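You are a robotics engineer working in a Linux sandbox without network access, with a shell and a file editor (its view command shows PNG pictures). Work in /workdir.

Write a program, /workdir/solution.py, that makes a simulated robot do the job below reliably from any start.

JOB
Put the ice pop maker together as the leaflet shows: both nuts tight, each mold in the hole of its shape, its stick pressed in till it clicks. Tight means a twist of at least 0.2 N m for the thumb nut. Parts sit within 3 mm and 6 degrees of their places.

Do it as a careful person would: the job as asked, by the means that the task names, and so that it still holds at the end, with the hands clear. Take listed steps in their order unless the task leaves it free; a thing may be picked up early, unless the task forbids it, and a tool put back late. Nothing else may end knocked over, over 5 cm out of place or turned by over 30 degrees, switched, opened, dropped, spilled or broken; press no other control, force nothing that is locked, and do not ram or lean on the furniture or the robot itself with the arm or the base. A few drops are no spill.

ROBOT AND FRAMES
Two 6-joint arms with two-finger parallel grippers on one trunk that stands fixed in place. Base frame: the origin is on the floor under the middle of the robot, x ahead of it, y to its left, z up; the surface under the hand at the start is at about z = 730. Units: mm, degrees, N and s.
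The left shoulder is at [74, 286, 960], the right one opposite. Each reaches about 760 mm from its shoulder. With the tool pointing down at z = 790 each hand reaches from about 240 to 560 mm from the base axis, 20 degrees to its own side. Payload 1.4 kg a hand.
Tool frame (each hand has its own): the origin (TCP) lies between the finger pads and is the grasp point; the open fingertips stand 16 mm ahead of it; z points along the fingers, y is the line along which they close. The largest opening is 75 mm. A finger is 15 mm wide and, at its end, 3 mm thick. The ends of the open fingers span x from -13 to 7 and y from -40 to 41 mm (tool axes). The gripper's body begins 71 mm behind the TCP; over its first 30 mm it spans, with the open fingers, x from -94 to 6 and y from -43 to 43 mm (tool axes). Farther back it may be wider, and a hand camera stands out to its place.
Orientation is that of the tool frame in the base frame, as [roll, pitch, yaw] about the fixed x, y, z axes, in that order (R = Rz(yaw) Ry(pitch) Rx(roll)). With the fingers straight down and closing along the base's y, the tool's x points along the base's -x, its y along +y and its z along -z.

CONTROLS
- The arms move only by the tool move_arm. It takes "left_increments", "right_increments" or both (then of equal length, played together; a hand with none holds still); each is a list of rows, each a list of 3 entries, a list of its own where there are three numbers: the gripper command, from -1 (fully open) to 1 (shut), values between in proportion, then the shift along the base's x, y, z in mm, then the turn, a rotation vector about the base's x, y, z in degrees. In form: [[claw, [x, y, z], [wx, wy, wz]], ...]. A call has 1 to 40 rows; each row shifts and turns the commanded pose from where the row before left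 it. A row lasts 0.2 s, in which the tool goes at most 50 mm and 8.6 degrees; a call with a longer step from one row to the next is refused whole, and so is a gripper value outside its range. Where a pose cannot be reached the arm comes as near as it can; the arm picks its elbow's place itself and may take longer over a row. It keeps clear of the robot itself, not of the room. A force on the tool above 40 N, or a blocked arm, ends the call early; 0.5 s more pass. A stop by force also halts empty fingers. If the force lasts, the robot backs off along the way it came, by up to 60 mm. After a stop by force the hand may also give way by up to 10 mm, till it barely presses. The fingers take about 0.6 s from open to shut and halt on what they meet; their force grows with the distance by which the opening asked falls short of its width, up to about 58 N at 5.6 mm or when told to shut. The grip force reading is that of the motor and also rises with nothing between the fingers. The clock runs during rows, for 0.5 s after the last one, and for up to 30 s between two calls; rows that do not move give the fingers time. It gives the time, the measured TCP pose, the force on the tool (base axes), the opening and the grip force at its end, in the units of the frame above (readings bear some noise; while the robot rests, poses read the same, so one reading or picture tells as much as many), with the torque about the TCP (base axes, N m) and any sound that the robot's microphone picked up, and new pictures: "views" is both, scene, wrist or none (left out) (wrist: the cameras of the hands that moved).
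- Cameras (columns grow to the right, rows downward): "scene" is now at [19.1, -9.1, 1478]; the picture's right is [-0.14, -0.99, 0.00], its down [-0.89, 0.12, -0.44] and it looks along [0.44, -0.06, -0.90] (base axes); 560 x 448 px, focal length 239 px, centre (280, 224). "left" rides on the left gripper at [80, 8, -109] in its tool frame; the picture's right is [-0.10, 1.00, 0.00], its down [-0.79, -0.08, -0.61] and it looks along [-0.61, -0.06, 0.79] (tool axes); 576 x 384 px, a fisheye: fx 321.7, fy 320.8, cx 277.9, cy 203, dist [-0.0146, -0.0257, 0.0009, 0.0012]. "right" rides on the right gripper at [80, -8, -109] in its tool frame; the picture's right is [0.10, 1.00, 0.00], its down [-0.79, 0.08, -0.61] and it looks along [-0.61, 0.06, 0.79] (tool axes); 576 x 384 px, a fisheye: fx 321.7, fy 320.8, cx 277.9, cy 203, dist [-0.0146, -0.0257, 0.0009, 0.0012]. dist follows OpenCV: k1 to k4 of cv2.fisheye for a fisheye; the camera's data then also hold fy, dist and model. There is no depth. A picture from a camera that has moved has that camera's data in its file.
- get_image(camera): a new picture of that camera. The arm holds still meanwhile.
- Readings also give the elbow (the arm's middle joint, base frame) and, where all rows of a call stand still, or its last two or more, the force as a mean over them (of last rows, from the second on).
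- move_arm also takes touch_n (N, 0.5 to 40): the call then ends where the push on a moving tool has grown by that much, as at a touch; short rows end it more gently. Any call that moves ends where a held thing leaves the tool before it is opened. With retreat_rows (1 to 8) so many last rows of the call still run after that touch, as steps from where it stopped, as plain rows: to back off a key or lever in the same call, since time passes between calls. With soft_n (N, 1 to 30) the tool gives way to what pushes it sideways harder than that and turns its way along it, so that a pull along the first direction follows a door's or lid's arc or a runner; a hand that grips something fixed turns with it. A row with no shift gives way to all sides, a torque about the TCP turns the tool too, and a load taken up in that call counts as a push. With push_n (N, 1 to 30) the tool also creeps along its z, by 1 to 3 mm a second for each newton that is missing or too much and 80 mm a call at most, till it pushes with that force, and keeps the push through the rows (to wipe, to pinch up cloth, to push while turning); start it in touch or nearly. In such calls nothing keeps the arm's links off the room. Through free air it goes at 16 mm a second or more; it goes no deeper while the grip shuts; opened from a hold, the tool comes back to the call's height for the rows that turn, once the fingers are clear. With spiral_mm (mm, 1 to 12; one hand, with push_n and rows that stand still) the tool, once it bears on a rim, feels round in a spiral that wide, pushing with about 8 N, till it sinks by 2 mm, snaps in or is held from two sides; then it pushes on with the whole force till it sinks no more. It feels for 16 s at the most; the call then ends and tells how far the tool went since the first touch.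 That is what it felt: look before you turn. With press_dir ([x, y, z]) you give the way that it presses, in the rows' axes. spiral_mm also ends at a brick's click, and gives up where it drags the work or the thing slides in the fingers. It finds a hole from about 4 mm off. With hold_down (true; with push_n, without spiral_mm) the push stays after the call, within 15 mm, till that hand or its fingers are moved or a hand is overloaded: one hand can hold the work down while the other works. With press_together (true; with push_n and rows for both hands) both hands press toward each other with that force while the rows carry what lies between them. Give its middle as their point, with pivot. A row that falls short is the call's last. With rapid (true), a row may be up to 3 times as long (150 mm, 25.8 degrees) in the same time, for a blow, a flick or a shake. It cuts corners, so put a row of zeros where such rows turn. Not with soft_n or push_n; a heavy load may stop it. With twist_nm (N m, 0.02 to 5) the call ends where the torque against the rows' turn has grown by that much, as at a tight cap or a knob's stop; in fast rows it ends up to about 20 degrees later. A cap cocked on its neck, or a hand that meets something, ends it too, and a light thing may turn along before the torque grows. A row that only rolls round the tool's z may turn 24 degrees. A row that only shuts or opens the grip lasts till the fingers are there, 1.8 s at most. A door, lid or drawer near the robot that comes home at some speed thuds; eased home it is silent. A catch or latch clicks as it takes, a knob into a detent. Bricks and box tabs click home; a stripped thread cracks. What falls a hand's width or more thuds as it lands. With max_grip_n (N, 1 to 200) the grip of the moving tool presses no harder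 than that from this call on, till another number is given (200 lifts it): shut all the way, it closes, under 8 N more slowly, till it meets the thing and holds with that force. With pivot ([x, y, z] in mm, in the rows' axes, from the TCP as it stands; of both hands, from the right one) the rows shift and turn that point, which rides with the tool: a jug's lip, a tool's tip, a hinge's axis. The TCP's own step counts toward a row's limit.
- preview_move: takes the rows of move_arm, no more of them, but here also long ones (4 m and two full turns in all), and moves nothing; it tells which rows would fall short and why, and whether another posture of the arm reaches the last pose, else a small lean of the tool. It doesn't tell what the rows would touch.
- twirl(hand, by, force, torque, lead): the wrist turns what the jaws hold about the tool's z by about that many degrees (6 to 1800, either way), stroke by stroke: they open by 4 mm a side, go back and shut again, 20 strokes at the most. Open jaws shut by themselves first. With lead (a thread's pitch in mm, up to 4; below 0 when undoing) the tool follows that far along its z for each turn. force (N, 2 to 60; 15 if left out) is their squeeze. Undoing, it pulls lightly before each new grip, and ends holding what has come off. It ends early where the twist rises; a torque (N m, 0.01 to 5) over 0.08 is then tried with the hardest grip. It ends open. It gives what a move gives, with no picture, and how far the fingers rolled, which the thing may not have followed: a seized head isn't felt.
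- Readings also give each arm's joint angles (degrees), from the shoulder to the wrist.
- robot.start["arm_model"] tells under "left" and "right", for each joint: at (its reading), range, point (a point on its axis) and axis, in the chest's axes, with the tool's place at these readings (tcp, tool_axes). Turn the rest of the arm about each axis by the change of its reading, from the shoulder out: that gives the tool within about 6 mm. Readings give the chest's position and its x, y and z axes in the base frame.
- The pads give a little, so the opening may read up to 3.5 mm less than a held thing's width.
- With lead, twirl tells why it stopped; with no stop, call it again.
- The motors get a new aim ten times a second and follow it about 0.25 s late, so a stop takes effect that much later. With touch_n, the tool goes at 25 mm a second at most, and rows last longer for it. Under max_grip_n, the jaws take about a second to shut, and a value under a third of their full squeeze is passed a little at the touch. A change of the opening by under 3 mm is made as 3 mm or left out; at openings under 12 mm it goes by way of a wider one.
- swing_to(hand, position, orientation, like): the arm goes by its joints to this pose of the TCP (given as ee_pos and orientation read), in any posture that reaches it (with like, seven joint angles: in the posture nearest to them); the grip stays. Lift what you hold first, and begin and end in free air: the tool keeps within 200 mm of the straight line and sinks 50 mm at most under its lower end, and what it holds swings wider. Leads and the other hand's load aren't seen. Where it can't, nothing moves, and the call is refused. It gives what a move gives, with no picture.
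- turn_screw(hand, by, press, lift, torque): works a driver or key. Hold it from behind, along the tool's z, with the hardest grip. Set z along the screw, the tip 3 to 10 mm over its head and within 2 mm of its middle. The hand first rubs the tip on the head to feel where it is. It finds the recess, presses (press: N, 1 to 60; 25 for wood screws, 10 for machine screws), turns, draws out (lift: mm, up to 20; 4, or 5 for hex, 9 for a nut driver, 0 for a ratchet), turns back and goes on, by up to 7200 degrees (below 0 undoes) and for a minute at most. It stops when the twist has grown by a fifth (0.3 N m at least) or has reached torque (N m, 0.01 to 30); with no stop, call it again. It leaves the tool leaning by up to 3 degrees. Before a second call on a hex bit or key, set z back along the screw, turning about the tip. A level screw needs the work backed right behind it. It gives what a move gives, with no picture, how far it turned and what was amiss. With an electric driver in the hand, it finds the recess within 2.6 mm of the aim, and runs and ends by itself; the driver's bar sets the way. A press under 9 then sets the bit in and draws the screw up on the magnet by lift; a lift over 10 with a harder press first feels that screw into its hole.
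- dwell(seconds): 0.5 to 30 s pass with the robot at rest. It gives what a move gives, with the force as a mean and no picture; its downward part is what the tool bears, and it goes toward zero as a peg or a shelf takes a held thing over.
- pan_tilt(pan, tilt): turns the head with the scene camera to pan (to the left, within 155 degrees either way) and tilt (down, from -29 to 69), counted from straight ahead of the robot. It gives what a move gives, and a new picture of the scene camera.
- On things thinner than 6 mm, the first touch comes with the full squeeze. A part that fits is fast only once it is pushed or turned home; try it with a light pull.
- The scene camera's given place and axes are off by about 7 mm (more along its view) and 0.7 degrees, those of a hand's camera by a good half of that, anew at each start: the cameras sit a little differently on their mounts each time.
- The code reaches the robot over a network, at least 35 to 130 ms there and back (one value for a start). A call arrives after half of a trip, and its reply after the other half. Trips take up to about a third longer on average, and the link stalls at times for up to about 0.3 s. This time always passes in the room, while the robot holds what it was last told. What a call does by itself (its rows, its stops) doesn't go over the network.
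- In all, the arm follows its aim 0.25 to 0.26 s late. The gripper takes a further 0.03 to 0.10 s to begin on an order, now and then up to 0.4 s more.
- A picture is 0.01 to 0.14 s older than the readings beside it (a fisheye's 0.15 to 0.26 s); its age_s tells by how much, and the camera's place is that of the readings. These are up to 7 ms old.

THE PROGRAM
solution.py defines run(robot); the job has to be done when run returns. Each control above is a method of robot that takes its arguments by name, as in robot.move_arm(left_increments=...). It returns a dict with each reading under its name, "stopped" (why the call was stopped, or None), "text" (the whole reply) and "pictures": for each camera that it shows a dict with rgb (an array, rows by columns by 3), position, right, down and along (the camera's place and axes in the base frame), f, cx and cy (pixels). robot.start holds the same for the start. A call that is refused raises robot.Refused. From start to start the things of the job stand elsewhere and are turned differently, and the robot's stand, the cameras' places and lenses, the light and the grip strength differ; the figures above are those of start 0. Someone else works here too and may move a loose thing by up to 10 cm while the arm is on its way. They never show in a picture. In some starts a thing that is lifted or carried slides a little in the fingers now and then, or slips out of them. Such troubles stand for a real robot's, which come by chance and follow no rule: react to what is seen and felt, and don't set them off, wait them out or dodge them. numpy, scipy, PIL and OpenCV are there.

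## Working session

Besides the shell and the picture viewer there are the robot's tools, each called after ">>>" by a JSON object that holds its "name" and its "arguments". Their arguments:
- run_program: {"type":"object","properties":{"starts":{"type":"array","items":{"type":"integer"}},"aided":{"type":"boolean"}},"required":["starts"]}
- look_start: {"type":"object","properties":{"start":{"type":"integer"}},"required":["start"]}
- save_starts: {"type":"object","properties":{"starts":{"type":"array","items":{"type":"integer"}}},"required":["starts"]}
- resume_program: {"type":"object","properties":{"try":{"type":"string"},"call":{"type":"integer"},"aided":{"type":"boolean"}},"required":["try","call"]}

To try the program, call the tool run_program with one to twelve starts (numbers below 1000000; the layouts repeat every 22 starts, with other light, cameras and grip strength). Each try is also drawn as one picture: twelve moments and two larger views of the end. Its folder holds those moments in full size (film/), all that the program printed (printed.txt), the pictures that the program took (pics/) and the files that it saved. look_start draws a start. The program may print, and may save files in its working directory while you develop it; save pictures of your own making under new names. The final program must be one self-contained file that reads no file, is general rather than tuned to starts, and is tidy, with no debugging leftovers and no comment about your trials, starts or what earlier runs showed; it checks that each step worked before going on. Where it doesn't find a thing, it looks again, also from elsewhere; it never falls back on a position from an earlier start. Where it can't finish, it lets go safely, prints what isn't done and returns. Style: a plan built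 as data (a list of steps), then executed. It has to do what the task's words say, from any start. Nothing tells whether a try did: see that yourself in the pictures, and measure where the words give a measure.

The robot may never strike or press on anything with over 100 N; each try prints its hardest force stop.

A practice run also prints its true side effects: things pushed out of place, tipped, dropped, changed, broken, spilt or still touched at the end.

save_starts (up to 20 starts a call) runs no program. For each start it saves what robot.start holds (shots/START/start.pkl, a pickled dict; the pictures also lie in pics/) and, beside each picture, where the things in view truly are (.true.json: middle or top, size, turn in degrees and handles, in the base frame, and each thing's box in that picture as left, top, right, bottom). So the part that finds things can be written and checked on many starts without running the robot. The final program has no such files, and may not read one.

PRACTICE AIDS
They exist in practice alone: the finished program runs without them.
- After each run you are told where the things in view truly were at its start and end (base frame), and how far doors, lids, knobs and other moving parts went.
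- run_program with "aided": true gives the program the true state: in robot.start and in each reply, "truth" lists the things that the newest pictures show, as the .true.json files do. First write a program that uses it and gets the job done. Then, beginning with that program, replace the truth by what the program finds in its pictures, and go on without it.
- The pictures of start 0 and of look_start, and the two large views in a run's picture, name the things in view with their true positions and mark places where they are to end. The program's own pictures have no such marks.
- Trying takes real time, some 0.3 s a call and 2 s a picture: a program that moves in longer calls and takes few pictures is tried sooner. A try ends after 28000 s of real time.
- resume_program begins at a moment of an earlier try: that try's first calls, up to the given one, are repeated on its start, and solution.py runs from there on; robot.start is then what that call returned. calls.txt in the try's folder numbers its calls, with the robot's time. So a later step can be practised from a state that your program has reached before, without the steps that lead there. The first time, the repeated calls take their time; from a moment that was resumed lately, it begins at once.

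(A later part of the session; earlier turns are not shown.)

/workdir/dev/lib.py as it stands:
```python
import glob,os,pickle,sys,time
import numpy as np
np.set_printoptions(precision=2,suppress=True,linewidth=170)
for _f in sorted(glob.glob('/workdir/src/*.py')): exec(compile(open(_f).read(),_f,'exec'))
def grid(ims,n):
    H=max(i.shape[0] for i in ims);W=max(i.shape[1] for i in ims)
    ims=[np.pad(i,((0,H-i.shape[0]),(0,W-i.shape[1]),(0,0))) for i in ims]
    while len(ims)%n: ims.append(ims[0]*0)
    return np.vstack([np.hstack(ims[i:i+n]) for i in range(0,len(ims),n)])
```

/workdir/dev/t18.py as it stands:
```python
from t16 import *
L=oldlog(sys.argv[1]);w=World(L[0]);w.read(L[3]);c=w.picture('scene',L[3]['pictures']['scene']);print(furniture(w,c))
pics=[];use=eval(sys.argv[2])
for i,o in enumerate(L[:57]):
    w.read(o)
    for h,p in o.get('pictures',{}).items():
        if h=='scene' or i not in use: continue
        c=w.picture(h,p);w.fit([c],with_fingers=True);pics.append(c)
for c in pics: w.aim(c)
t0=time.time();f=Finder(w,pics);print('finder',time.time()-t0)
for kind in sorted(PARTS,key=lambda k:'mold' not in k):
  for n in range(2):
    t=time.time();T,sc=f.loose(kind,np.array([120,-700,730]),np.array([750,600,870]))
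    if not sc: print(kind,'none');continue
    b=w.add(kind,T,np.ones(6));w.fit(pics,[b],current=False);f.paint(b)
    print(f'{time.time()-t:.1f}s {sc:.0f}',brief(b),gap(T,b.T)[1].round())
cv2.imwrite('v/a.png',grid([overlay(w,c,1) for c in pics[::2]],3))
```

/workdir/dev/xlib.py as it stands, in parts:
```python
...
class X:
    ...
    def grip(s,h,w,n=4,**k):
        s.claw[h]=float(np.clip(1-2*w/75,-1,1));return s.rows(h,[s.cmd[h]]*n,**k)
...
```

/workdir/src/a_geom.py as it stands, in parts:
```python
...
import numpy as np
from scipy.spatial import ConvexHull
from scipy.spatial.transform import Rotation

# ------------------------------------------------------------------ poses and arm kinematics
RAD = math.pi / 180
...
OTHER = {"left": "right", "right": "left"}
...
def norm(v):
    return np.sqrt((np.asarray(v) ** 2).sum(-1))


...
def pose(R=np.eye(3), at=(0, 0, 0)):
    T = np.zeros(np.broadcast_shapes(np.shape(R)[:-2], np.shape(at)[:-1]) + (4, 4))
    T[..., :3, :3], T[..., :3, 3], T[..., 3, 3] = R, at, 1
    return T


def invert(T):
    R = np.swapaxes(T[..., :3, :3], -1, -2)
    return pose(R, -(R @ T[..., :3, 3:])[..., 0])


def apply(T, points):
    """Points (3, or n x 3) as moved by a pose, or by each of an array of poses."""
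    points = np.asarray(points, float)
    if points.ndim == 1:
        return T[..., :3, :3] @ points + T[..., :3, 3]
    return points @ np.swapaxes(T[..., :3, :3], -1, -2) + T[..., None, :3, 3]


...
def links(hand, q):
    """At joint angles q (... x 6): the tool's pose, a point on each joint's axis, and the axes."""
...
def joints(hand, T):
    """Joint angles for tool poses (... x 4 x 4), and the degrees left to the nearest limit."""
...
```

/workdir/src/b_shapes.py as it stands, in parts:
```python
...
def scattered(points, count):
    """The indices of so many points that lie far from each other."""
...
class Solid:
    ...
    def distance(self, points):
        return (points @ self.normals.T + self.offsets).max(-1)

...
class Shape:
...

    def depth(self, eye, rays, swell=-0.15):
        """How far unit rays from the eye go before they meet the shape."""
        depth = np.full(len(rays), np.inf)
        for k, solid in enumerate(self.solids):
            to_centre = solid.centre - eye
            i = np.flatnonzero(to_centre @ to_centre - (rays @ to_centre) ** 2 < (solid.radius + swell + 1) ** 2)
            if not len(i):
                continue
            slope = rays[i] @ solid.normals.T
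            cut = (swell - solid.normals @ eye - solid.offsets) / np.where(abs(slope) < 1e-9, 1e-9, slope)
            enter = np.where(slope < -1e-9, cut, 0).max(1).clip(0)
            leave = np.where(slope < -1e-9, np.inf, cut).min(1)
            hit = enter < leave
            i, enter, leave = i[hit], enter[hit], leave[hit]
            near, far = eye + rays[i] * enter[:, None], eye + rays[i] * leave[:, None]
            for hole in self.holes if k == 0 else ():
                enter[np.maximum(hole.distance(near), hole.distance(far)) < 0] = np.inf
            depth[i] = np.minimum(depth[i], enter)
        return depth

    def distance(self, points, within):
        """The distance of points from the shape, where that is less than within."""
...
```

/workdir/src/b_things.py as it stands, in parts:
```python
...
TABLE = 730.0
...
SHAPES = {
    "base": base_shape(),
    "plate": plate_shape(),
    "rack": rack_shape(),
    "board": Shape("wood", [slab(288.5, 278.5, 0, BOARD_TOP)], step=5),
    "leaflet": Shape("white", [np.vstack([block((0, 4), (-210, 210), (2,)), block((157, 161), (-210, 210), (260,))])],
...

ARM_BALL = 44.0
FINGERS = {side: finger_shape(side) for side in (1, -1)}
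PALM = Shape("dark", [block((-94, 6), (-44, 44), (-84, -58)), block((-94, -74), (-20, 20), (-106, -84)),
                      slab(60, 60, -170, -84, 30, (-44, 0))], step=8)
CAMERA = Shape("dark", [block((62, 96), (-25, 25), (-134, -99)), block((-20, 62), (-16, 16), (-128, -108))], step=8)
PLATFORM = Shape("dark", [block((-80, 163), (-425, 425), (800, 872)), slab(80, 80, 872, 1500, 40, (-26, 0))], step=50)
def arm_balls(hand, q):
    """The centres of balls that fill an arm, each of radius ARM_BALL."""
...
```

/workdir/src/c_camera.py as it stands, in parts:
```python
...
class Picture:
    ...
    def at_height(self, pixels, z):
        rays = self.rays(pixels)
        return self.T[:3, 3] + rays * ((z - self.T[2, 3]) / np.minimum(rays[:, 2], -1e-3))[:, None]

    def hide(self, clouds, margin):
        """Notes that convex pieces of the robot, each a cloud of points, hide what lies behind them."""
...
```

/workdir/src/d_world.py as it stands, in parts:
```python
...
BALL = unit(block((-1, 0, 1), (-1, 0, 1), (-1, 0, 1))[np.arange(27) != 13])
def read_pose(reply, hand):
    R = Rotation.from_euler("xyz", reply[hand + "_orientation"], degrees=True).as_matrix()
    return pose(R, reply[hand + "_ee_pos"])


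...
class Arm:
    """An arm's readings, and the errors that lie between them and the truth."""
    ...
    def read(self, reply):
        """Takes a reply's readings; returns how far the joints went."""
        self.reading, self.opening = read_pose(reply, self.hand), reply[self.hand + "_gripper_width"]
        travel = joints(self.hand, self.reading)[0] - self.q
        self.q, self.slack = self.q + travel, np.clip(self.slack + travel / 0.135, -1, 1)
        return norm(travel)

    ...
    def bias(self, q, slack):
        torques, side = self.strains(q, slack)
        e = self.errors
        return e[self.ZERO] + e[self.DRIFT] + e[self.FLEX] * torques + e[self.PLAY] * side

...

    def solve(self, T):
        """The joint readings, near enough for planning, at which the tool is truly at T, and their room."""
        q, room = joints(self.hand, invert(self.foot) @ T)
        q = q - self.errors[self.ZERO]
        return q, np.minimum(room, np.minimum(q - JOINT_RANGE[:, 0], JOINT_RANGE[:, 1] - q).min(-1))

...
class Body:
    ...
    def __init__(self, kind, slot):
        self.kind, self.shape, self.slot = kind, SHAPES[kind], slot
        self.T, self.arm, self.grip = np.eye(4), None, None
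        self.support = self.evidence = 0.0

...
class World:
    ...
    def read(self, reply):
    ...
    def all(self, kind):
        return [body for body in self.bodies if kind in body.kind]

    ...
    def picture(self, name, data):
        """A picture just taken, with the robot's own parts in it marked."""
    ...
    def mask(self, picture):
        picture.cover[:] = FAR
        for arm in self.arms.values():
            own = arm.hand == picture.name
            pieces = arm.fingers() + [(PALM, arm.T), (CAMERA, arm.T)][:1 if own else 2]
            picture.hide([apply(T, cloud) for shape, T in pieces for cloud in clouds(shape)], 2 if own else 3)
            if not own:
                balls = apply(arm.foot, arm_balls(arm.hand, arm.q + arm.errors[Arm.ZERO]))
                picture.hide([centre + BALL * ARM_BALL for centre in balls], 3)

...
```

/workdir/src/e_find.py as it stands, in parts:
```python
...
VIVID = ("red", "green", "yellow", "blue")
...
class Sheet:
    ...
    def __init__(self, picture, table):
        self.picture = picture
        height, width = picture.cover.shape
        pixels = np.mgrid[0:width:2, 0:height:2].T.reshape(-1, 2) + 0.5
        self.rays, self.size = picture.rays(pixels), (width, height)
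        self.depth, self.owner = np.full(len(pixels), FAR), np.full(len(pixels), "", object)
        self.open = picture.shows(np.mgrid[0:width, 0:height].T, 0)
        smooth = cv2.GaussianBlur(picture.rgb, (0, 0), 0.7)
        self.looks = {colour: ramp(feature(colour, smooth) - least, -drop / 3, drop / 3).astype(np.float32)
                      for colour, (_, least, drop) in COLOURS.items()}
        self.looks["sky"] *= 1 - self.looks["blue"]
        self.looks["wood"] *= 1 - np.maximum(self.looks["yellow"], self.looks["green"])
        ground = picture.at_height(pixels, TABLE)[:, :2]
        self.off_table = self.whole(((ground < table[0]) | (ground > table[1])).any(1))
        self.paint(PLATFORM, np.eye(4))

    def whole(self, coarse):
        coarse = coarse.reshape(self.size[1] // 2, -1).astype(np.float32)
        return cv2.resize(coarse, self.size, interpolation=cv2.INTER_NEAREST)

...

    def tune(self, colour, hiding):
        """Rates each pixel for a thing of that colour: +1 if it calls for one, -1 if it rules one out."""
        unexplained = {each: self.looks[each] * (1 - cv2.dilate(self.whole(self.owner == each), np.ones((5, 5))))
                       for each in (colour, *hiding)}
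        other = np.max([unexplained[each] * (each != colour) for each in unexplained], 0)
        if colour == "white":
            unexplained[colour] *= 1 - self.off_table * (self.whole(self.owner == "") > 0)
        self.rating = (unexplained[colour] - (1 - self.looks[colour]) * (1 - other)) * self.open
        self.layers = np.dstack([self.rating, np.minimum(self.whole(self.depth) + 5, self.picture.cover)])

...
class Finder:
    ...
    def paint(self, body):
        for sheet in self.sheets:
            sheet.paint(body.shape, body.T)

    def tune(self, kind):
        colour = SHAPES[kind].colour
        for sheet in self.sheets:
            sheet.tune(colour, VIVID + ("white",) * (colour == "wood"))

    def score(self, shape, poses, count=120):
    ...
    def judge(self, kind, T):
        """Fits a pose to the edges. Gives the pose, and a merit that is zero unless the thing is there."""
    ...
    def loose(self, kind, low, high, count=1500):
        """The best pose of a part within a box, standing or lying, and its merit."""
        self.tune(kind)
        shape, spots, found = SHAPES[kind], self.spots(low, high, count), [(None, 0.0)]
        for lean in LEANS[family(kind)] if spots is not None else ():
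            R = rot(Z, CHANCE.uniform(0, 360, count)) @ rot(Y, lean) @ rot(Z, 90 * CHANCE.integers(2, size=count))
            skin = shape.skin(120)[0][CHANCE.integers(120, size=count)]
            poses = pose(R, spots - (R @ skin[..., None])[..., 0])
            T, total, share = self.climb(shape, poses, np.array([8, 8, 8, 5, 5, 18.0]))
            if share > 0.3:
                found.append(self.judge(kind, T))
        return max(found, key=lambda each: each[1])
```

View /workdir/v/a.png

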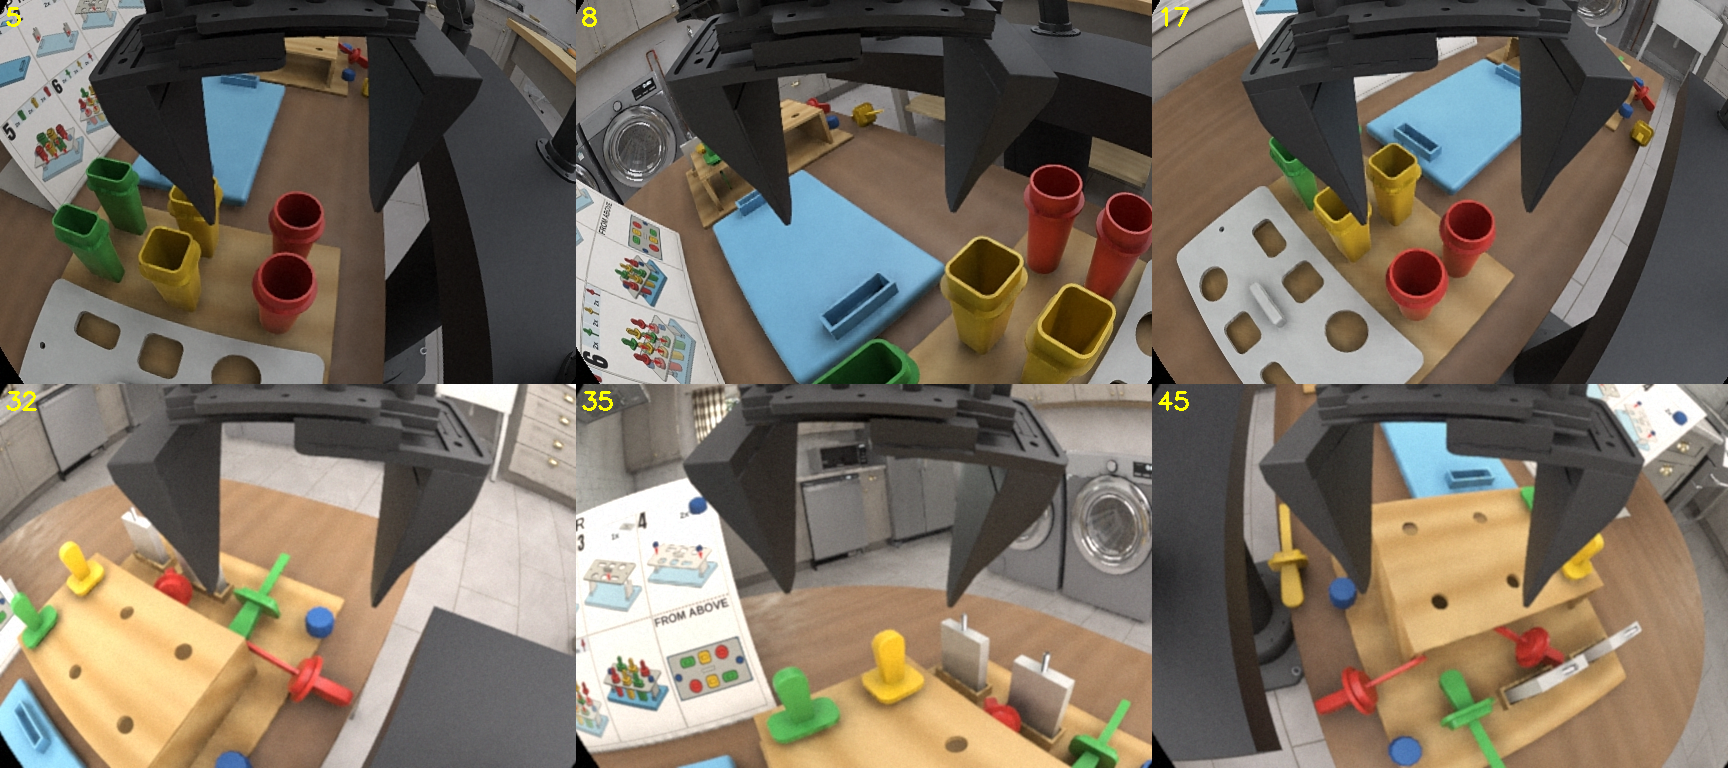

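```bash
cd /workdir; cat > dev/t20.py <<'E'
from lib import *
for run in ('005_start0','005_start21','005_start8'):
  L=pickle.load(open(f'runs/{run}/log.pkl','rb'))
  for h in HANDS:
    rows=[];prev=None
    for n,k,o in L[:57]:
        if n!='move_arm' or h+'_increments' not in k: continue
        qc=joints(h,k['cmd'][h])[0];qr=joints(h,read_pose(o,h))[0]
        if prev is not None: rows.append(np.r_[qc-prev,qc-qr])
        prev=qc
    r=np.array(rows)
    print(run,h,len(r))
    if run=='005_start0' and h=='left':
        for x in r[:16]: print(x[:6].round(0),x[6:])
    for s in (1,-1):
        print('  ',s,np.array([np.median(r[s*r[:,j]>3,6+j]) for j in range(6)]),np.array([1.48*np.median(abs(r[s*r[:,j]>3,6+j]-np.median(r[s*r[:,j]>3,6+j]))) for j in range(6)]))
print(L[8][2]['text'])
E
python3 dev/t20.py
```

```text
005_start0 left 25
[ -8.   2.  23. -29. -18.  42.] [-0.11  0.08  0.23 -0.13 -0.19  0.09]
[  52.   -8.    0.   15.   10. -101.] [ 0.2  -0.45  0.25  0.4   0.2  -0.51]
[  9.  12. -19.  -3.  19.  46.] [ 0.31  0.28 -0.17 -0.04  0.58  0.52]
[-41.  17. -16.   2. -36.  66.] [-0.14  0.11  0.26 -0.07 -0.24  0.18]
[  36.  -14.   24.  -17.    7. -155.] [ 0.16 -0.28  0.03  0.02  0.29 -0.43]
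[  9.  29. -50.  24.  -1.  16.] [ 0.14 -0.02  0.61 -0.53 -0.1   0.37]
[-39. -36.  60. -17.  22. 178.] [-0.35 -0.69  0.42 -0.04  0.04  0.23]
[  53.  -24.   19.   -2.    2. -170.] [ 0.17 -0.19  0.14  0.04  0.33 -0.82]
[-35.  32. -31.   9.  -5. 159.] [-0.42  0.35 -0.68  0.61 -0.57  0.06]
[ -13.   17.  -34.    7.  -31. -122.] [-0.1   0.12  0.12 -0.05 -0.34 -0.16]
[ 10. -20.  44. -32.  15. 109.] [ 0.14 -0.49  0.3  -0.1   0.2   0.27]
[ 32.  24. -43.  21.  32.   2.] [ 0.08  0.52 -0.66  0.74  0.11  0.18]
[ -44.  -23.   36.    5.  -16. -149.] [ 0.09 -0.35  0.2   0.07 -0.08  0.01]
[ 25. -13.   9.   3.  -4.  55.] [ 0.24 -0.31 -0.02  0.42 -0.12  0.36]
[-32.  14. -16.   1. -31.  -2.] [ 0.39  0.51 -0.41  0.12 -0.27  0.29]
[ 29.  -9.   9. -16.  58. 127.] [ 0.26 -0.68  0.55 -0.27  0.31  0.12]
   1 [0.18 0.23 0.26 0.19 0.21 0.27] [0.07 0.16 0.21 0.16 0.14 0.14]
   -1 [-0.11 -0.46 -0.07 -0.17 -0.22 -0.39] [0.25 0.19 0.32 0.17 0.17 0.31]
005_start0 right 28
   1 [0.22 0.31 0.4  0.17 0.31 0.4 ] [0.21 0.25 0.1  0.16 0.21 0.22]
   -1 [-0.11 -0.44 -0.18 -0.24 -0.26 -0.22] [0.29 0.18 0.23 0.36 0.17 0.23]
005_start21 left 25
   1 [ 0.19  0.51 -0.03  0.36  0.3   0.12] [0.13 0.18 0.2  0.29 0.22 0.09]
   -1 [-0.04 -0.32 -0.69 -0.04 -0.4  -0.33] [0.07 0.15 0.46 0.19 0.19 0.09]
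005_start21 right 28
   1 [0.09 0.23 0.21 0.24 0.31 0.19] [0.07 0.23 0.15 0.25 0.13 0.19]
   -1 [-0.18 -0.29 -0.3  -0.1  -0.3  -0.14] [0.16 0.2  0.11 0.19 0.16 0.13]Traceback (most recent call last):
  File "/workdir/dev/t20.py", line 3, in <module>
    L=pickle.load(open(f'runs/{run}/log.pkl','rb'))
                  ~~~~^^^^^^^^^^^^^^^^^^^^^^^^^^^^
FileNotFoundError: [Errno 2] No such file or directory: 'runs/005_start8/log.pkl'
```

```bash
cd /workdir; python3 - <<'E'
import re
s=open('src/b_shapes.py').read()
s=s.replace('''    def depth(self, eye, rays, swell=-0.15):''','''    @functools.cached_property
    def probes(self):
        """The points of the edges by which nearness to other shapes is judged."""
        points = np.vstack([self.corners, self.points])
        return points[scattered(points, 80 if self.radius < 110 else 220)]

    def depth(self, eye, rays, swell=-0.15):''')
open('src/b_shapes.py','w').write(s)
E
cat > src/f_space.py <<'E'
# ------------------------------------------------------------------ room to move

ROOMY = 30.0


def distances(shape, points, within):
    """The least distance from a shape for each row of points."""
    return shape.distance(points.reshape(-1, 3), within).reshape(len(points), -1).min(1)


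def separation(a, b, relative):
    """The distance of shape a, at each of its poses in b's frame, from shape b; ROOMY at most."""
    return np.minimum(distances(b, apply(relative, a.probes), ROOMY),
                      distances(a, apply(invert(relative), b.probes), ROOMY))


def hand_pieces(opening):
    """The pieces of a hand: shape, pose in the tool's frame, and the extra room that each is given."""
    return [(FINGERS[side], pose(at=Y * side * opening / 2), 0) for side in (1, -1)] + [
        (PALM, np.eye(4), 3), (CAMERA, np.eye(4), 3)]


class Space:
    """What stands in the way of one arm. The other arm counts unless it is to make way."""

    def __init__(self, world, hand, without=(), alone=False):
        self.arm, self.balls = world.arms[hand], np.zeros((0, 3))
        self.things = [(PLATFORM, np.eye(4))] + [
            (body.shape, body.T) for body in world.bodies
            if body not in without and body.arm is not self.arm and not (alone and body.arm)]
        if not alone:
            other = world.arms[OTHER[hand]]
            self.add_arm(other, other.T, other.opening)

    def add_arm(self, arm, T, opening):
        self.things += [(shape, T @ local) for shape, local, _ in hand_pieces(opening)]
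        self.balls = arm.balls(arm.solve(T)[0])
        return self

    def near(self, centres, radius):
        """The things that balls of that radius may come near, each with the indices of those balls."""
        for shape, T in self.things:
            local = (centres - T[:3, 3]) @ T[:3, :3]
            which = np.flatnonzero(norm(local - local.clip(shape.low, shape.high)) < radius + ROOMY)
            if len(which):
                yield shape, T, which, local[which]

    def piece_room(self, piece, poses):
        """The room that a shape has at each of some poses."""
        room = np.minimum((poses[:, 2, :3] @ piece.probes.T).min(1) + poses[:, 2, 3] - TABLE, ROOMY)
        for shape, T, which, _ in self.near(apply(poses, piece.centre), piece.radius):
            room[which] = np.minimum(room[which], separation(piece, shape, invert(T) @ poses[which]))
        return room

    def room(self, poses, opening=None, load=None):
        """The room that the arm has with its tool at each of some poses. load is a shape and its grip."""
        arm, poses = self.arm, np.asarray(poses)
        pieces = hand_pieces(arm.opening if opening is None else opening) + ([(*load, 0)] if load else [])
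        balls = arm.balls(arm.solve(poses)[0])
        others = np.concatenate([balls[:, :UPPER_BALLS], np.tile(self.balls, (len(poses), 1, 1))], 1)
        room = np.full(len(poses), ROOMY)
        for piece, local, extra in pieces:
            own = poses @ local
            to_arms = distances(piece, apply(invert(own), others), ARM_BALL + ROOMY) - ARM_BALL
            room = np.minimum(room, np.minimum(self.piece_room(piece, own) + extra * -1, to_arms))
        moving = balls[:, 4:]
        centres, ball_room = moving.reshape(-1, 3), moving[..., 2].ravel() - TABLE
        for shape, _, which, local in self.near(centres, ARM_BALL):
            ball_room[which] = np.minimum(ball_room[which], shape.distance(local, ARM_BALL + ROOMY))
        if len(self.balls):
            ball_room = np.minimum(ball_room, cdist(centres, self.balls).min(1) - ARM_BALL)
        return np.minimum(room, ball_room.reshape(len(poses), -1).min(1) - ARM_BALL)

    def way(self, corners, load, wanted):
        """Whether the arm is free on straight lines between joint angles; near the ends it needs less room."""
        q = np.vstack([corners[:1]] + [np.linspace(a, b, 2 + int(strides(self.arm.hand, a, b) * 2.5))[1:]
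                                       for a, b in zip(corners, corners[1:])])
        poses = self.arm.nearly(q)
        room = self.room(poses, load=load)
        gone = np.r_[0, np.cumsum(norm(np.diff(poses[:, :3, 3], axis=0)))]
        needed = np.minimum(np.minimum(room[0] - 1.5 + 0.1 * gone, room[-1] - 1.5 + 0.1 * (gone[-1] - gone)), wanted)
        return (room >= needed).all()

    def route(self, T, wanted=20):
        """Joint angles through which the tool gets to T without touching anything, or None."""
        arm = self.arm
        load = arm.load and (arm.load.shape, arm.load.grip)
        goal = arm.solve(T)[0]
        if self.way(np.array([arm.q, goal]), load, wanted):
            return [arm.q, goal]
        count, routes = 150, []
        ends = np.array([arm.T, T])
        rise = CHANCE.uniform(0, 1, (count, 1)) * np.maximum(1030 - ends[:, 2, 3], 90)
        back = CHANCE.uniform(0, 1, (count, 2, 1)) ** 2 * 120 * ends[:, :3, 2]
        vias, slack = arm.solve(pose(ends[:, :3, :3], ends[:, :3, 3] + rise[..., None] * Z - back))
        for k, (first, second) in enumerate(vias):
            if slack[k].min() > 0:
                routes.append([arm.q, first, second, goal])
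            middle = (arm.q + goal) / 2 + CHANCE.normal(size=6) * (25, 25, 25, 30, 25, 15) * CHANCE.uniform(0.2, 1.2)
            if arm.solve(arm.nearly(middle))[1] > 3 and (abs(arm.solve(arm.nearly(middle))[0] - middle) < 1).all():
                routes += [[arm.q, middle, goal]] + [[arm.q, first, middle, second, goal]] * int(slack[k].min() > 0)
        routes.sort(key=lambda route: sum(strides(arm.hand, a, b) for a, b in zip(route, route[1:])))
        inner = np.vstack([route[1:-1] for route in routes])
        rooms = np.split(self.room(arm.nearly(inner), load=load), np.cumsum([len(route) - 2 for route in routes]))
        for route, room in zip(routes, rooms):
            if room.min() >= wanted and self.way(np.array(route), load, wanted):
                return route
        return self.route(T, wanted / 2) if wanted > 6 else None


def strides(hand, a, b):
    """How many rows of a call the way between two sets of joint angles takes at an easy pace."""
    poses = links(hand, np.linspace(a, b, 5))[0]
    cosines = ((poses[1:, :3, :3] * poses[:-1, :3, :3]).sum((1, 2)) - 1) / 2
    return max(norm(np.diff(poses[:, :3, 3], axis=0)).max() / 9, np.arccos(cosines.clip(-1, 1)).max() / RAD / 1.8)
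E
python3 - <<'E'
s=open('/workdir/src/f_space.py').read()
s=s.replace("self.piece_room(piece, own) + extra * -1","self.piece_room(piece, own) - extra")
open('/workdir/src/f_space.py','w').write(s)
s=open('/workdir/src/a_geom.py').read()
s=s.replace("from scipy.spatial import ConvexHull\n","from scipy.spatial import ConvexHull\nfrom scipy.spatial.distance import cdist\n")
open('/workdir/src/a_geom.py','w').write(s)
s=open('/workdir/src/b_things.py').read()
s=s.replace("ARM_BALL = 44.0","ARM_BALL, UPPER_BALLS = 44.0, 10")
open('/workdir/src/b_things.py','w').write(s)
s=open('/workdir/src/d_world.py').read()
s=s.replace('''    def solve(self, T):''','''    def nearly(self, q):
        """The tool's true poses at some joint readings, near enough for planning."""
        return self.foot @ links(self.hand, q + self.offset)[0]

    def balls(self, q):
        return apply(self.foot, arm_balls(self.hand, q + self.offset).reshape(-1, 3)).reshape(*q.shape[:-1], -1, 3)

    @property
    def offset(self):
        return self.bias(self.q, self.slack)

    def solve(self, T):''')
s=s.replace("q = q - self.errors[self.ZERO]\n","q = q - self.offset\n")
s=s.replace('''                balls = apply(arm.foot, arm_balls(arm.hand, arm.q + arm.errors[Arm.ZERO]))
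                picture.hide([centre + BALL * ARM_BALL for centre in balls], 3)''','''                picture.hide([centre + BALL * ARM_BALL for centre in arm.balls(arm.q)], 3)''')
s=s.replace('''        self.kind, self.shape, self.slot = kind, SHAPES[kind], slot
''','''        self.kind, self.shape, self.slot = kind, SHAPES[kind], slot
''')
open('/workdir/src/d_world.py','w').write(s)
E
```

```text
(no output)
```

```bash
cd /workdir; python3 - <<'E'
s=open('src/e_find.py').read()
s=s.replace('''        ground = picture.at_height(pixels, TABLE)[:, :2]
        self.off_table = self.whole(((ground < table[0]) | (ground > table[1])).any(1))
''','''        ground = picture.at_height(pixels, TABLE)
        self.off_table = self.whole(((ground[:, :2] < table[0]) | (ground[:, :2] > table[1])).any(1))
        self.pixel_area = self.whole(norm(ground - picture.T[:3, 3]) / picture.focal[0]) ** 2
''')
s=s.replace('''    def tune(self, colour, hiding):
        """Rates each pixel for a thing of that colour: +1 if it calls for one, -1 if it rules one out."""
''','''    def tune(self, kind):
        """Rates each pixel for a thing of that kind: +1 if it calls for one, -1 if it rules one out."""
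        colour = SHAPES[kind].colour
        hiding = VIVID + ("white",) * (colour == "wood")
''')
s=s.replace('''        if colour == "white":
            unexplained[colour] *= 1 - self.off_table * (self.whole(self.owner == "") > 0)
''','''        if kind == "stand":
            patches = cv2.connectedComponents((unexplained[colour] * self.open > 0.3).astype(np.uint8))[1]
            areas = np.bincount(patches.ravel(), (self.pixel_area * (1 + 20 * self.off_table)).ravel())
            unexplained[colour] *= areas[patches] < 20000
        elif colour == "white":
            unexplained[colour] *= 1 - self.off_table * (self.whole(self.owner == "") > 0)
''')
s=s.replace('''        colour = SHAPES[kind].colour
        for sheet in self.sheets:
            sheet.tune(colour, VIVID + ("white",) * (colour == "wood"))
''','''        for sheet in self.sheets:
            sheet.tune(kind)
''')
s=s.replace('''            if share > 0.3:
                found.append(self.judge(kind, T))
''','''            if share > 0.3:
                rolls = (0, 45, 90, 135) if kind == "round stick" else (0, 90) if kind == "square stick" else (0,)
                found += [self.judge(kind, T @ pose(rot(Z, roll))) for roll in rolls]
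''')
open('src/e_find.py','w').write(s)
E
python3 dev/t18.py 005_start21 "[5,6,8,17,18,32,33,35,38,42,45,50]"; python3 dev/t18.py 005_start0 "[5,6,8,17,18,32,33,35,38,42,45,50]" | grep -v mold
```

```text
(np.float64(0.9512270058064527), np.float64(0.9201240278029118), np.float64(0.8999244492376656), np.float64(0.9773498553856081), np.float64(0.8727991959731225))
finder 1.0515906810760498
1.6s 9863 round mold [330.   60.2 782.2] z[0. 0. 1.] x[-0.95 -0.3   0.  ] sup 0.74/538 [ 0. -0. -0.]
1.5s 6758 round mold [301.7 142.1 782.4] z[-0.  0.  1.] x[ 0.4  -0.91  0.  ] sup 0.74/455 [-0. -0.  0.]
1.5s 9412 square mold [391.9  80.8 782.1] z[ 0. -0.  1.] x[-1. -0.  0.] sup 0.76/596 [ 0. -0. -0.]
1.5s 9429 square mold [391.3 143.  782.9] z[0. 0. 1.] x[ 1.  0. -0.] sup 0.82/684 [-0.  0. -0.]
1.5s 8332 flat mold [482.1  81.3 782.2] z[0. 0. 1.] x[-1.   -0.01  0.  ] sup 0.78/437 [ 0. -0. -0.]
1.5s 8310 flat mold [481.2 143.7 782.8] z[-0. -0.  1.] x[-1.   -0.01 -0.  ] sup 0.79/480 [0. 0. 0.]
1.6s 2546 stand [ 480.  -510.   781.3] z[-0.    0.01  1.  ] x[ 0.01  1.   -0.01] sup 0.70/302 [ 0.  0. -0.]
1.5s 3155 stand [ 385.2 -509.4  780.9] z[-0.    0.01  1.  ] x[ 0.01  1.   -0.01] sup 0.72/243 [ 0.  0. -0.]
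1.4s 1777 nut [ 282.1 -507.7  746.6] z[ 0.02 -0.06  1.  ] x[-0.96  0.28  0.04] sup 0.83/162 [ 1. -0.  0.]
1.2s 938 nut [ 226.6 -312.6  744.2] z[-0.99  0.16 -0.02] x[-0.07 -0.51 -0.86] sup 0.70/138 [ 0.  0. -0.]
3.1s 5732 round stick [ 386.8 -339.2  799. ] z[-0.01  0.    1.  ] x[ 0.01  1.   -0.  ] sup 0.79/367 [0. 0. 0.]
2.8s 4405 round stick [ 250.4 -435.7  762.1] z[-0.73  0.49 -0.48] x[-0.39  0.28  0.88] sup 0.81/443 [-0.  0. -0.]
2.5s 7732 square stick [ 461.  -414.9  799.8] z[-0.01  0.01  1.  ] x[ 0.01  1.   -0.  ] sup 0.82/489 [-0.  0.  0.]
2.4s 7047 square stick [ 311.7 -338.6  799.3] z[-0.01  0.    1.  ] x[ 0.01  1.   -0.  ] sup 0.83/436 [-0.  0.  0.]
2.5s 4806 flat stick [ 461.7 -339.9  799.6] z[-0.01  0.    1.  ] x[ 0.01  1.   -0.  ] sup 0.77/406 [-0.  0. -0.]
2.0s 1900 flat stick [ 378.3 -457.8  754.6] z[ 0.95 -0.25 -0.21] x[-0.25 -0.97  0.02] sup 0.75/150 [ 1. -0. -0.]
(np.float64(0.9906206533369629), np.float64(0.8560895130851108), np.float64(0.8224808849002164), np.float64(0.9713677831171814), np.float64(0.8949785836324884))
finder 1.172262191772461
stand none
stand none
1.4s 1923 nut [ 241.7 -292.1  747.9] z[0.06 0.   1.  ] x[ 0.6   0.8  -0.03] sup 0.83/204 [ 0.  0. -0.]
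1.4s 1306 nut [ 247.5 -448.9  747.3] z[ 0.03 -0.05  1.  ] x[-0.25 -0.97 -0.04] sup 0.81/152 [ 1.  0. -0.]
2.6s 7043 round stick [ 238.7 -386.6  760.8] z[-0.89 -0.1  -0.44] x[-0.45  0.02  0.89] sup 0.83/501 [-0. -0.  0.]
2.7s 4767 round stick [ 391.7 -397.4  762.1] z[ 0.74 -0.61 -0.28] x[ 0.2  -0.19  0.96] sup 0.74/286 [ 0. -0. -0.]
2.9s 7273 square stick [ 460.1 -344.8  800.1] z[-0.02  0.01  1.  ] x[ 0.01  1.   -0.01] sup 0.82/475 [-0.  0. -0.]
2.4s 4304 square stick [ 195.4 -237.6  752.5] z[-0.07 -0.95 -0.32] x[ 1.   -0.07 -0.03] sup 0.79/600 [ 0. -0. -0.]
2.3s 5963 flat stick [ 311.9 -447.5  755. ] z[-0.01  0.98 -0.21] x[-1.   -0.01 -0.02] sup 0.79/554 [ 0.  0. -0.]
2.4s 4970 flat stick [ 460.5 -269.8  799.7] z[-0.01  0.    1.  ] x[ 0.01  1.   -0.  ] sup 0.79/402 [-0. -0. -0.]
```

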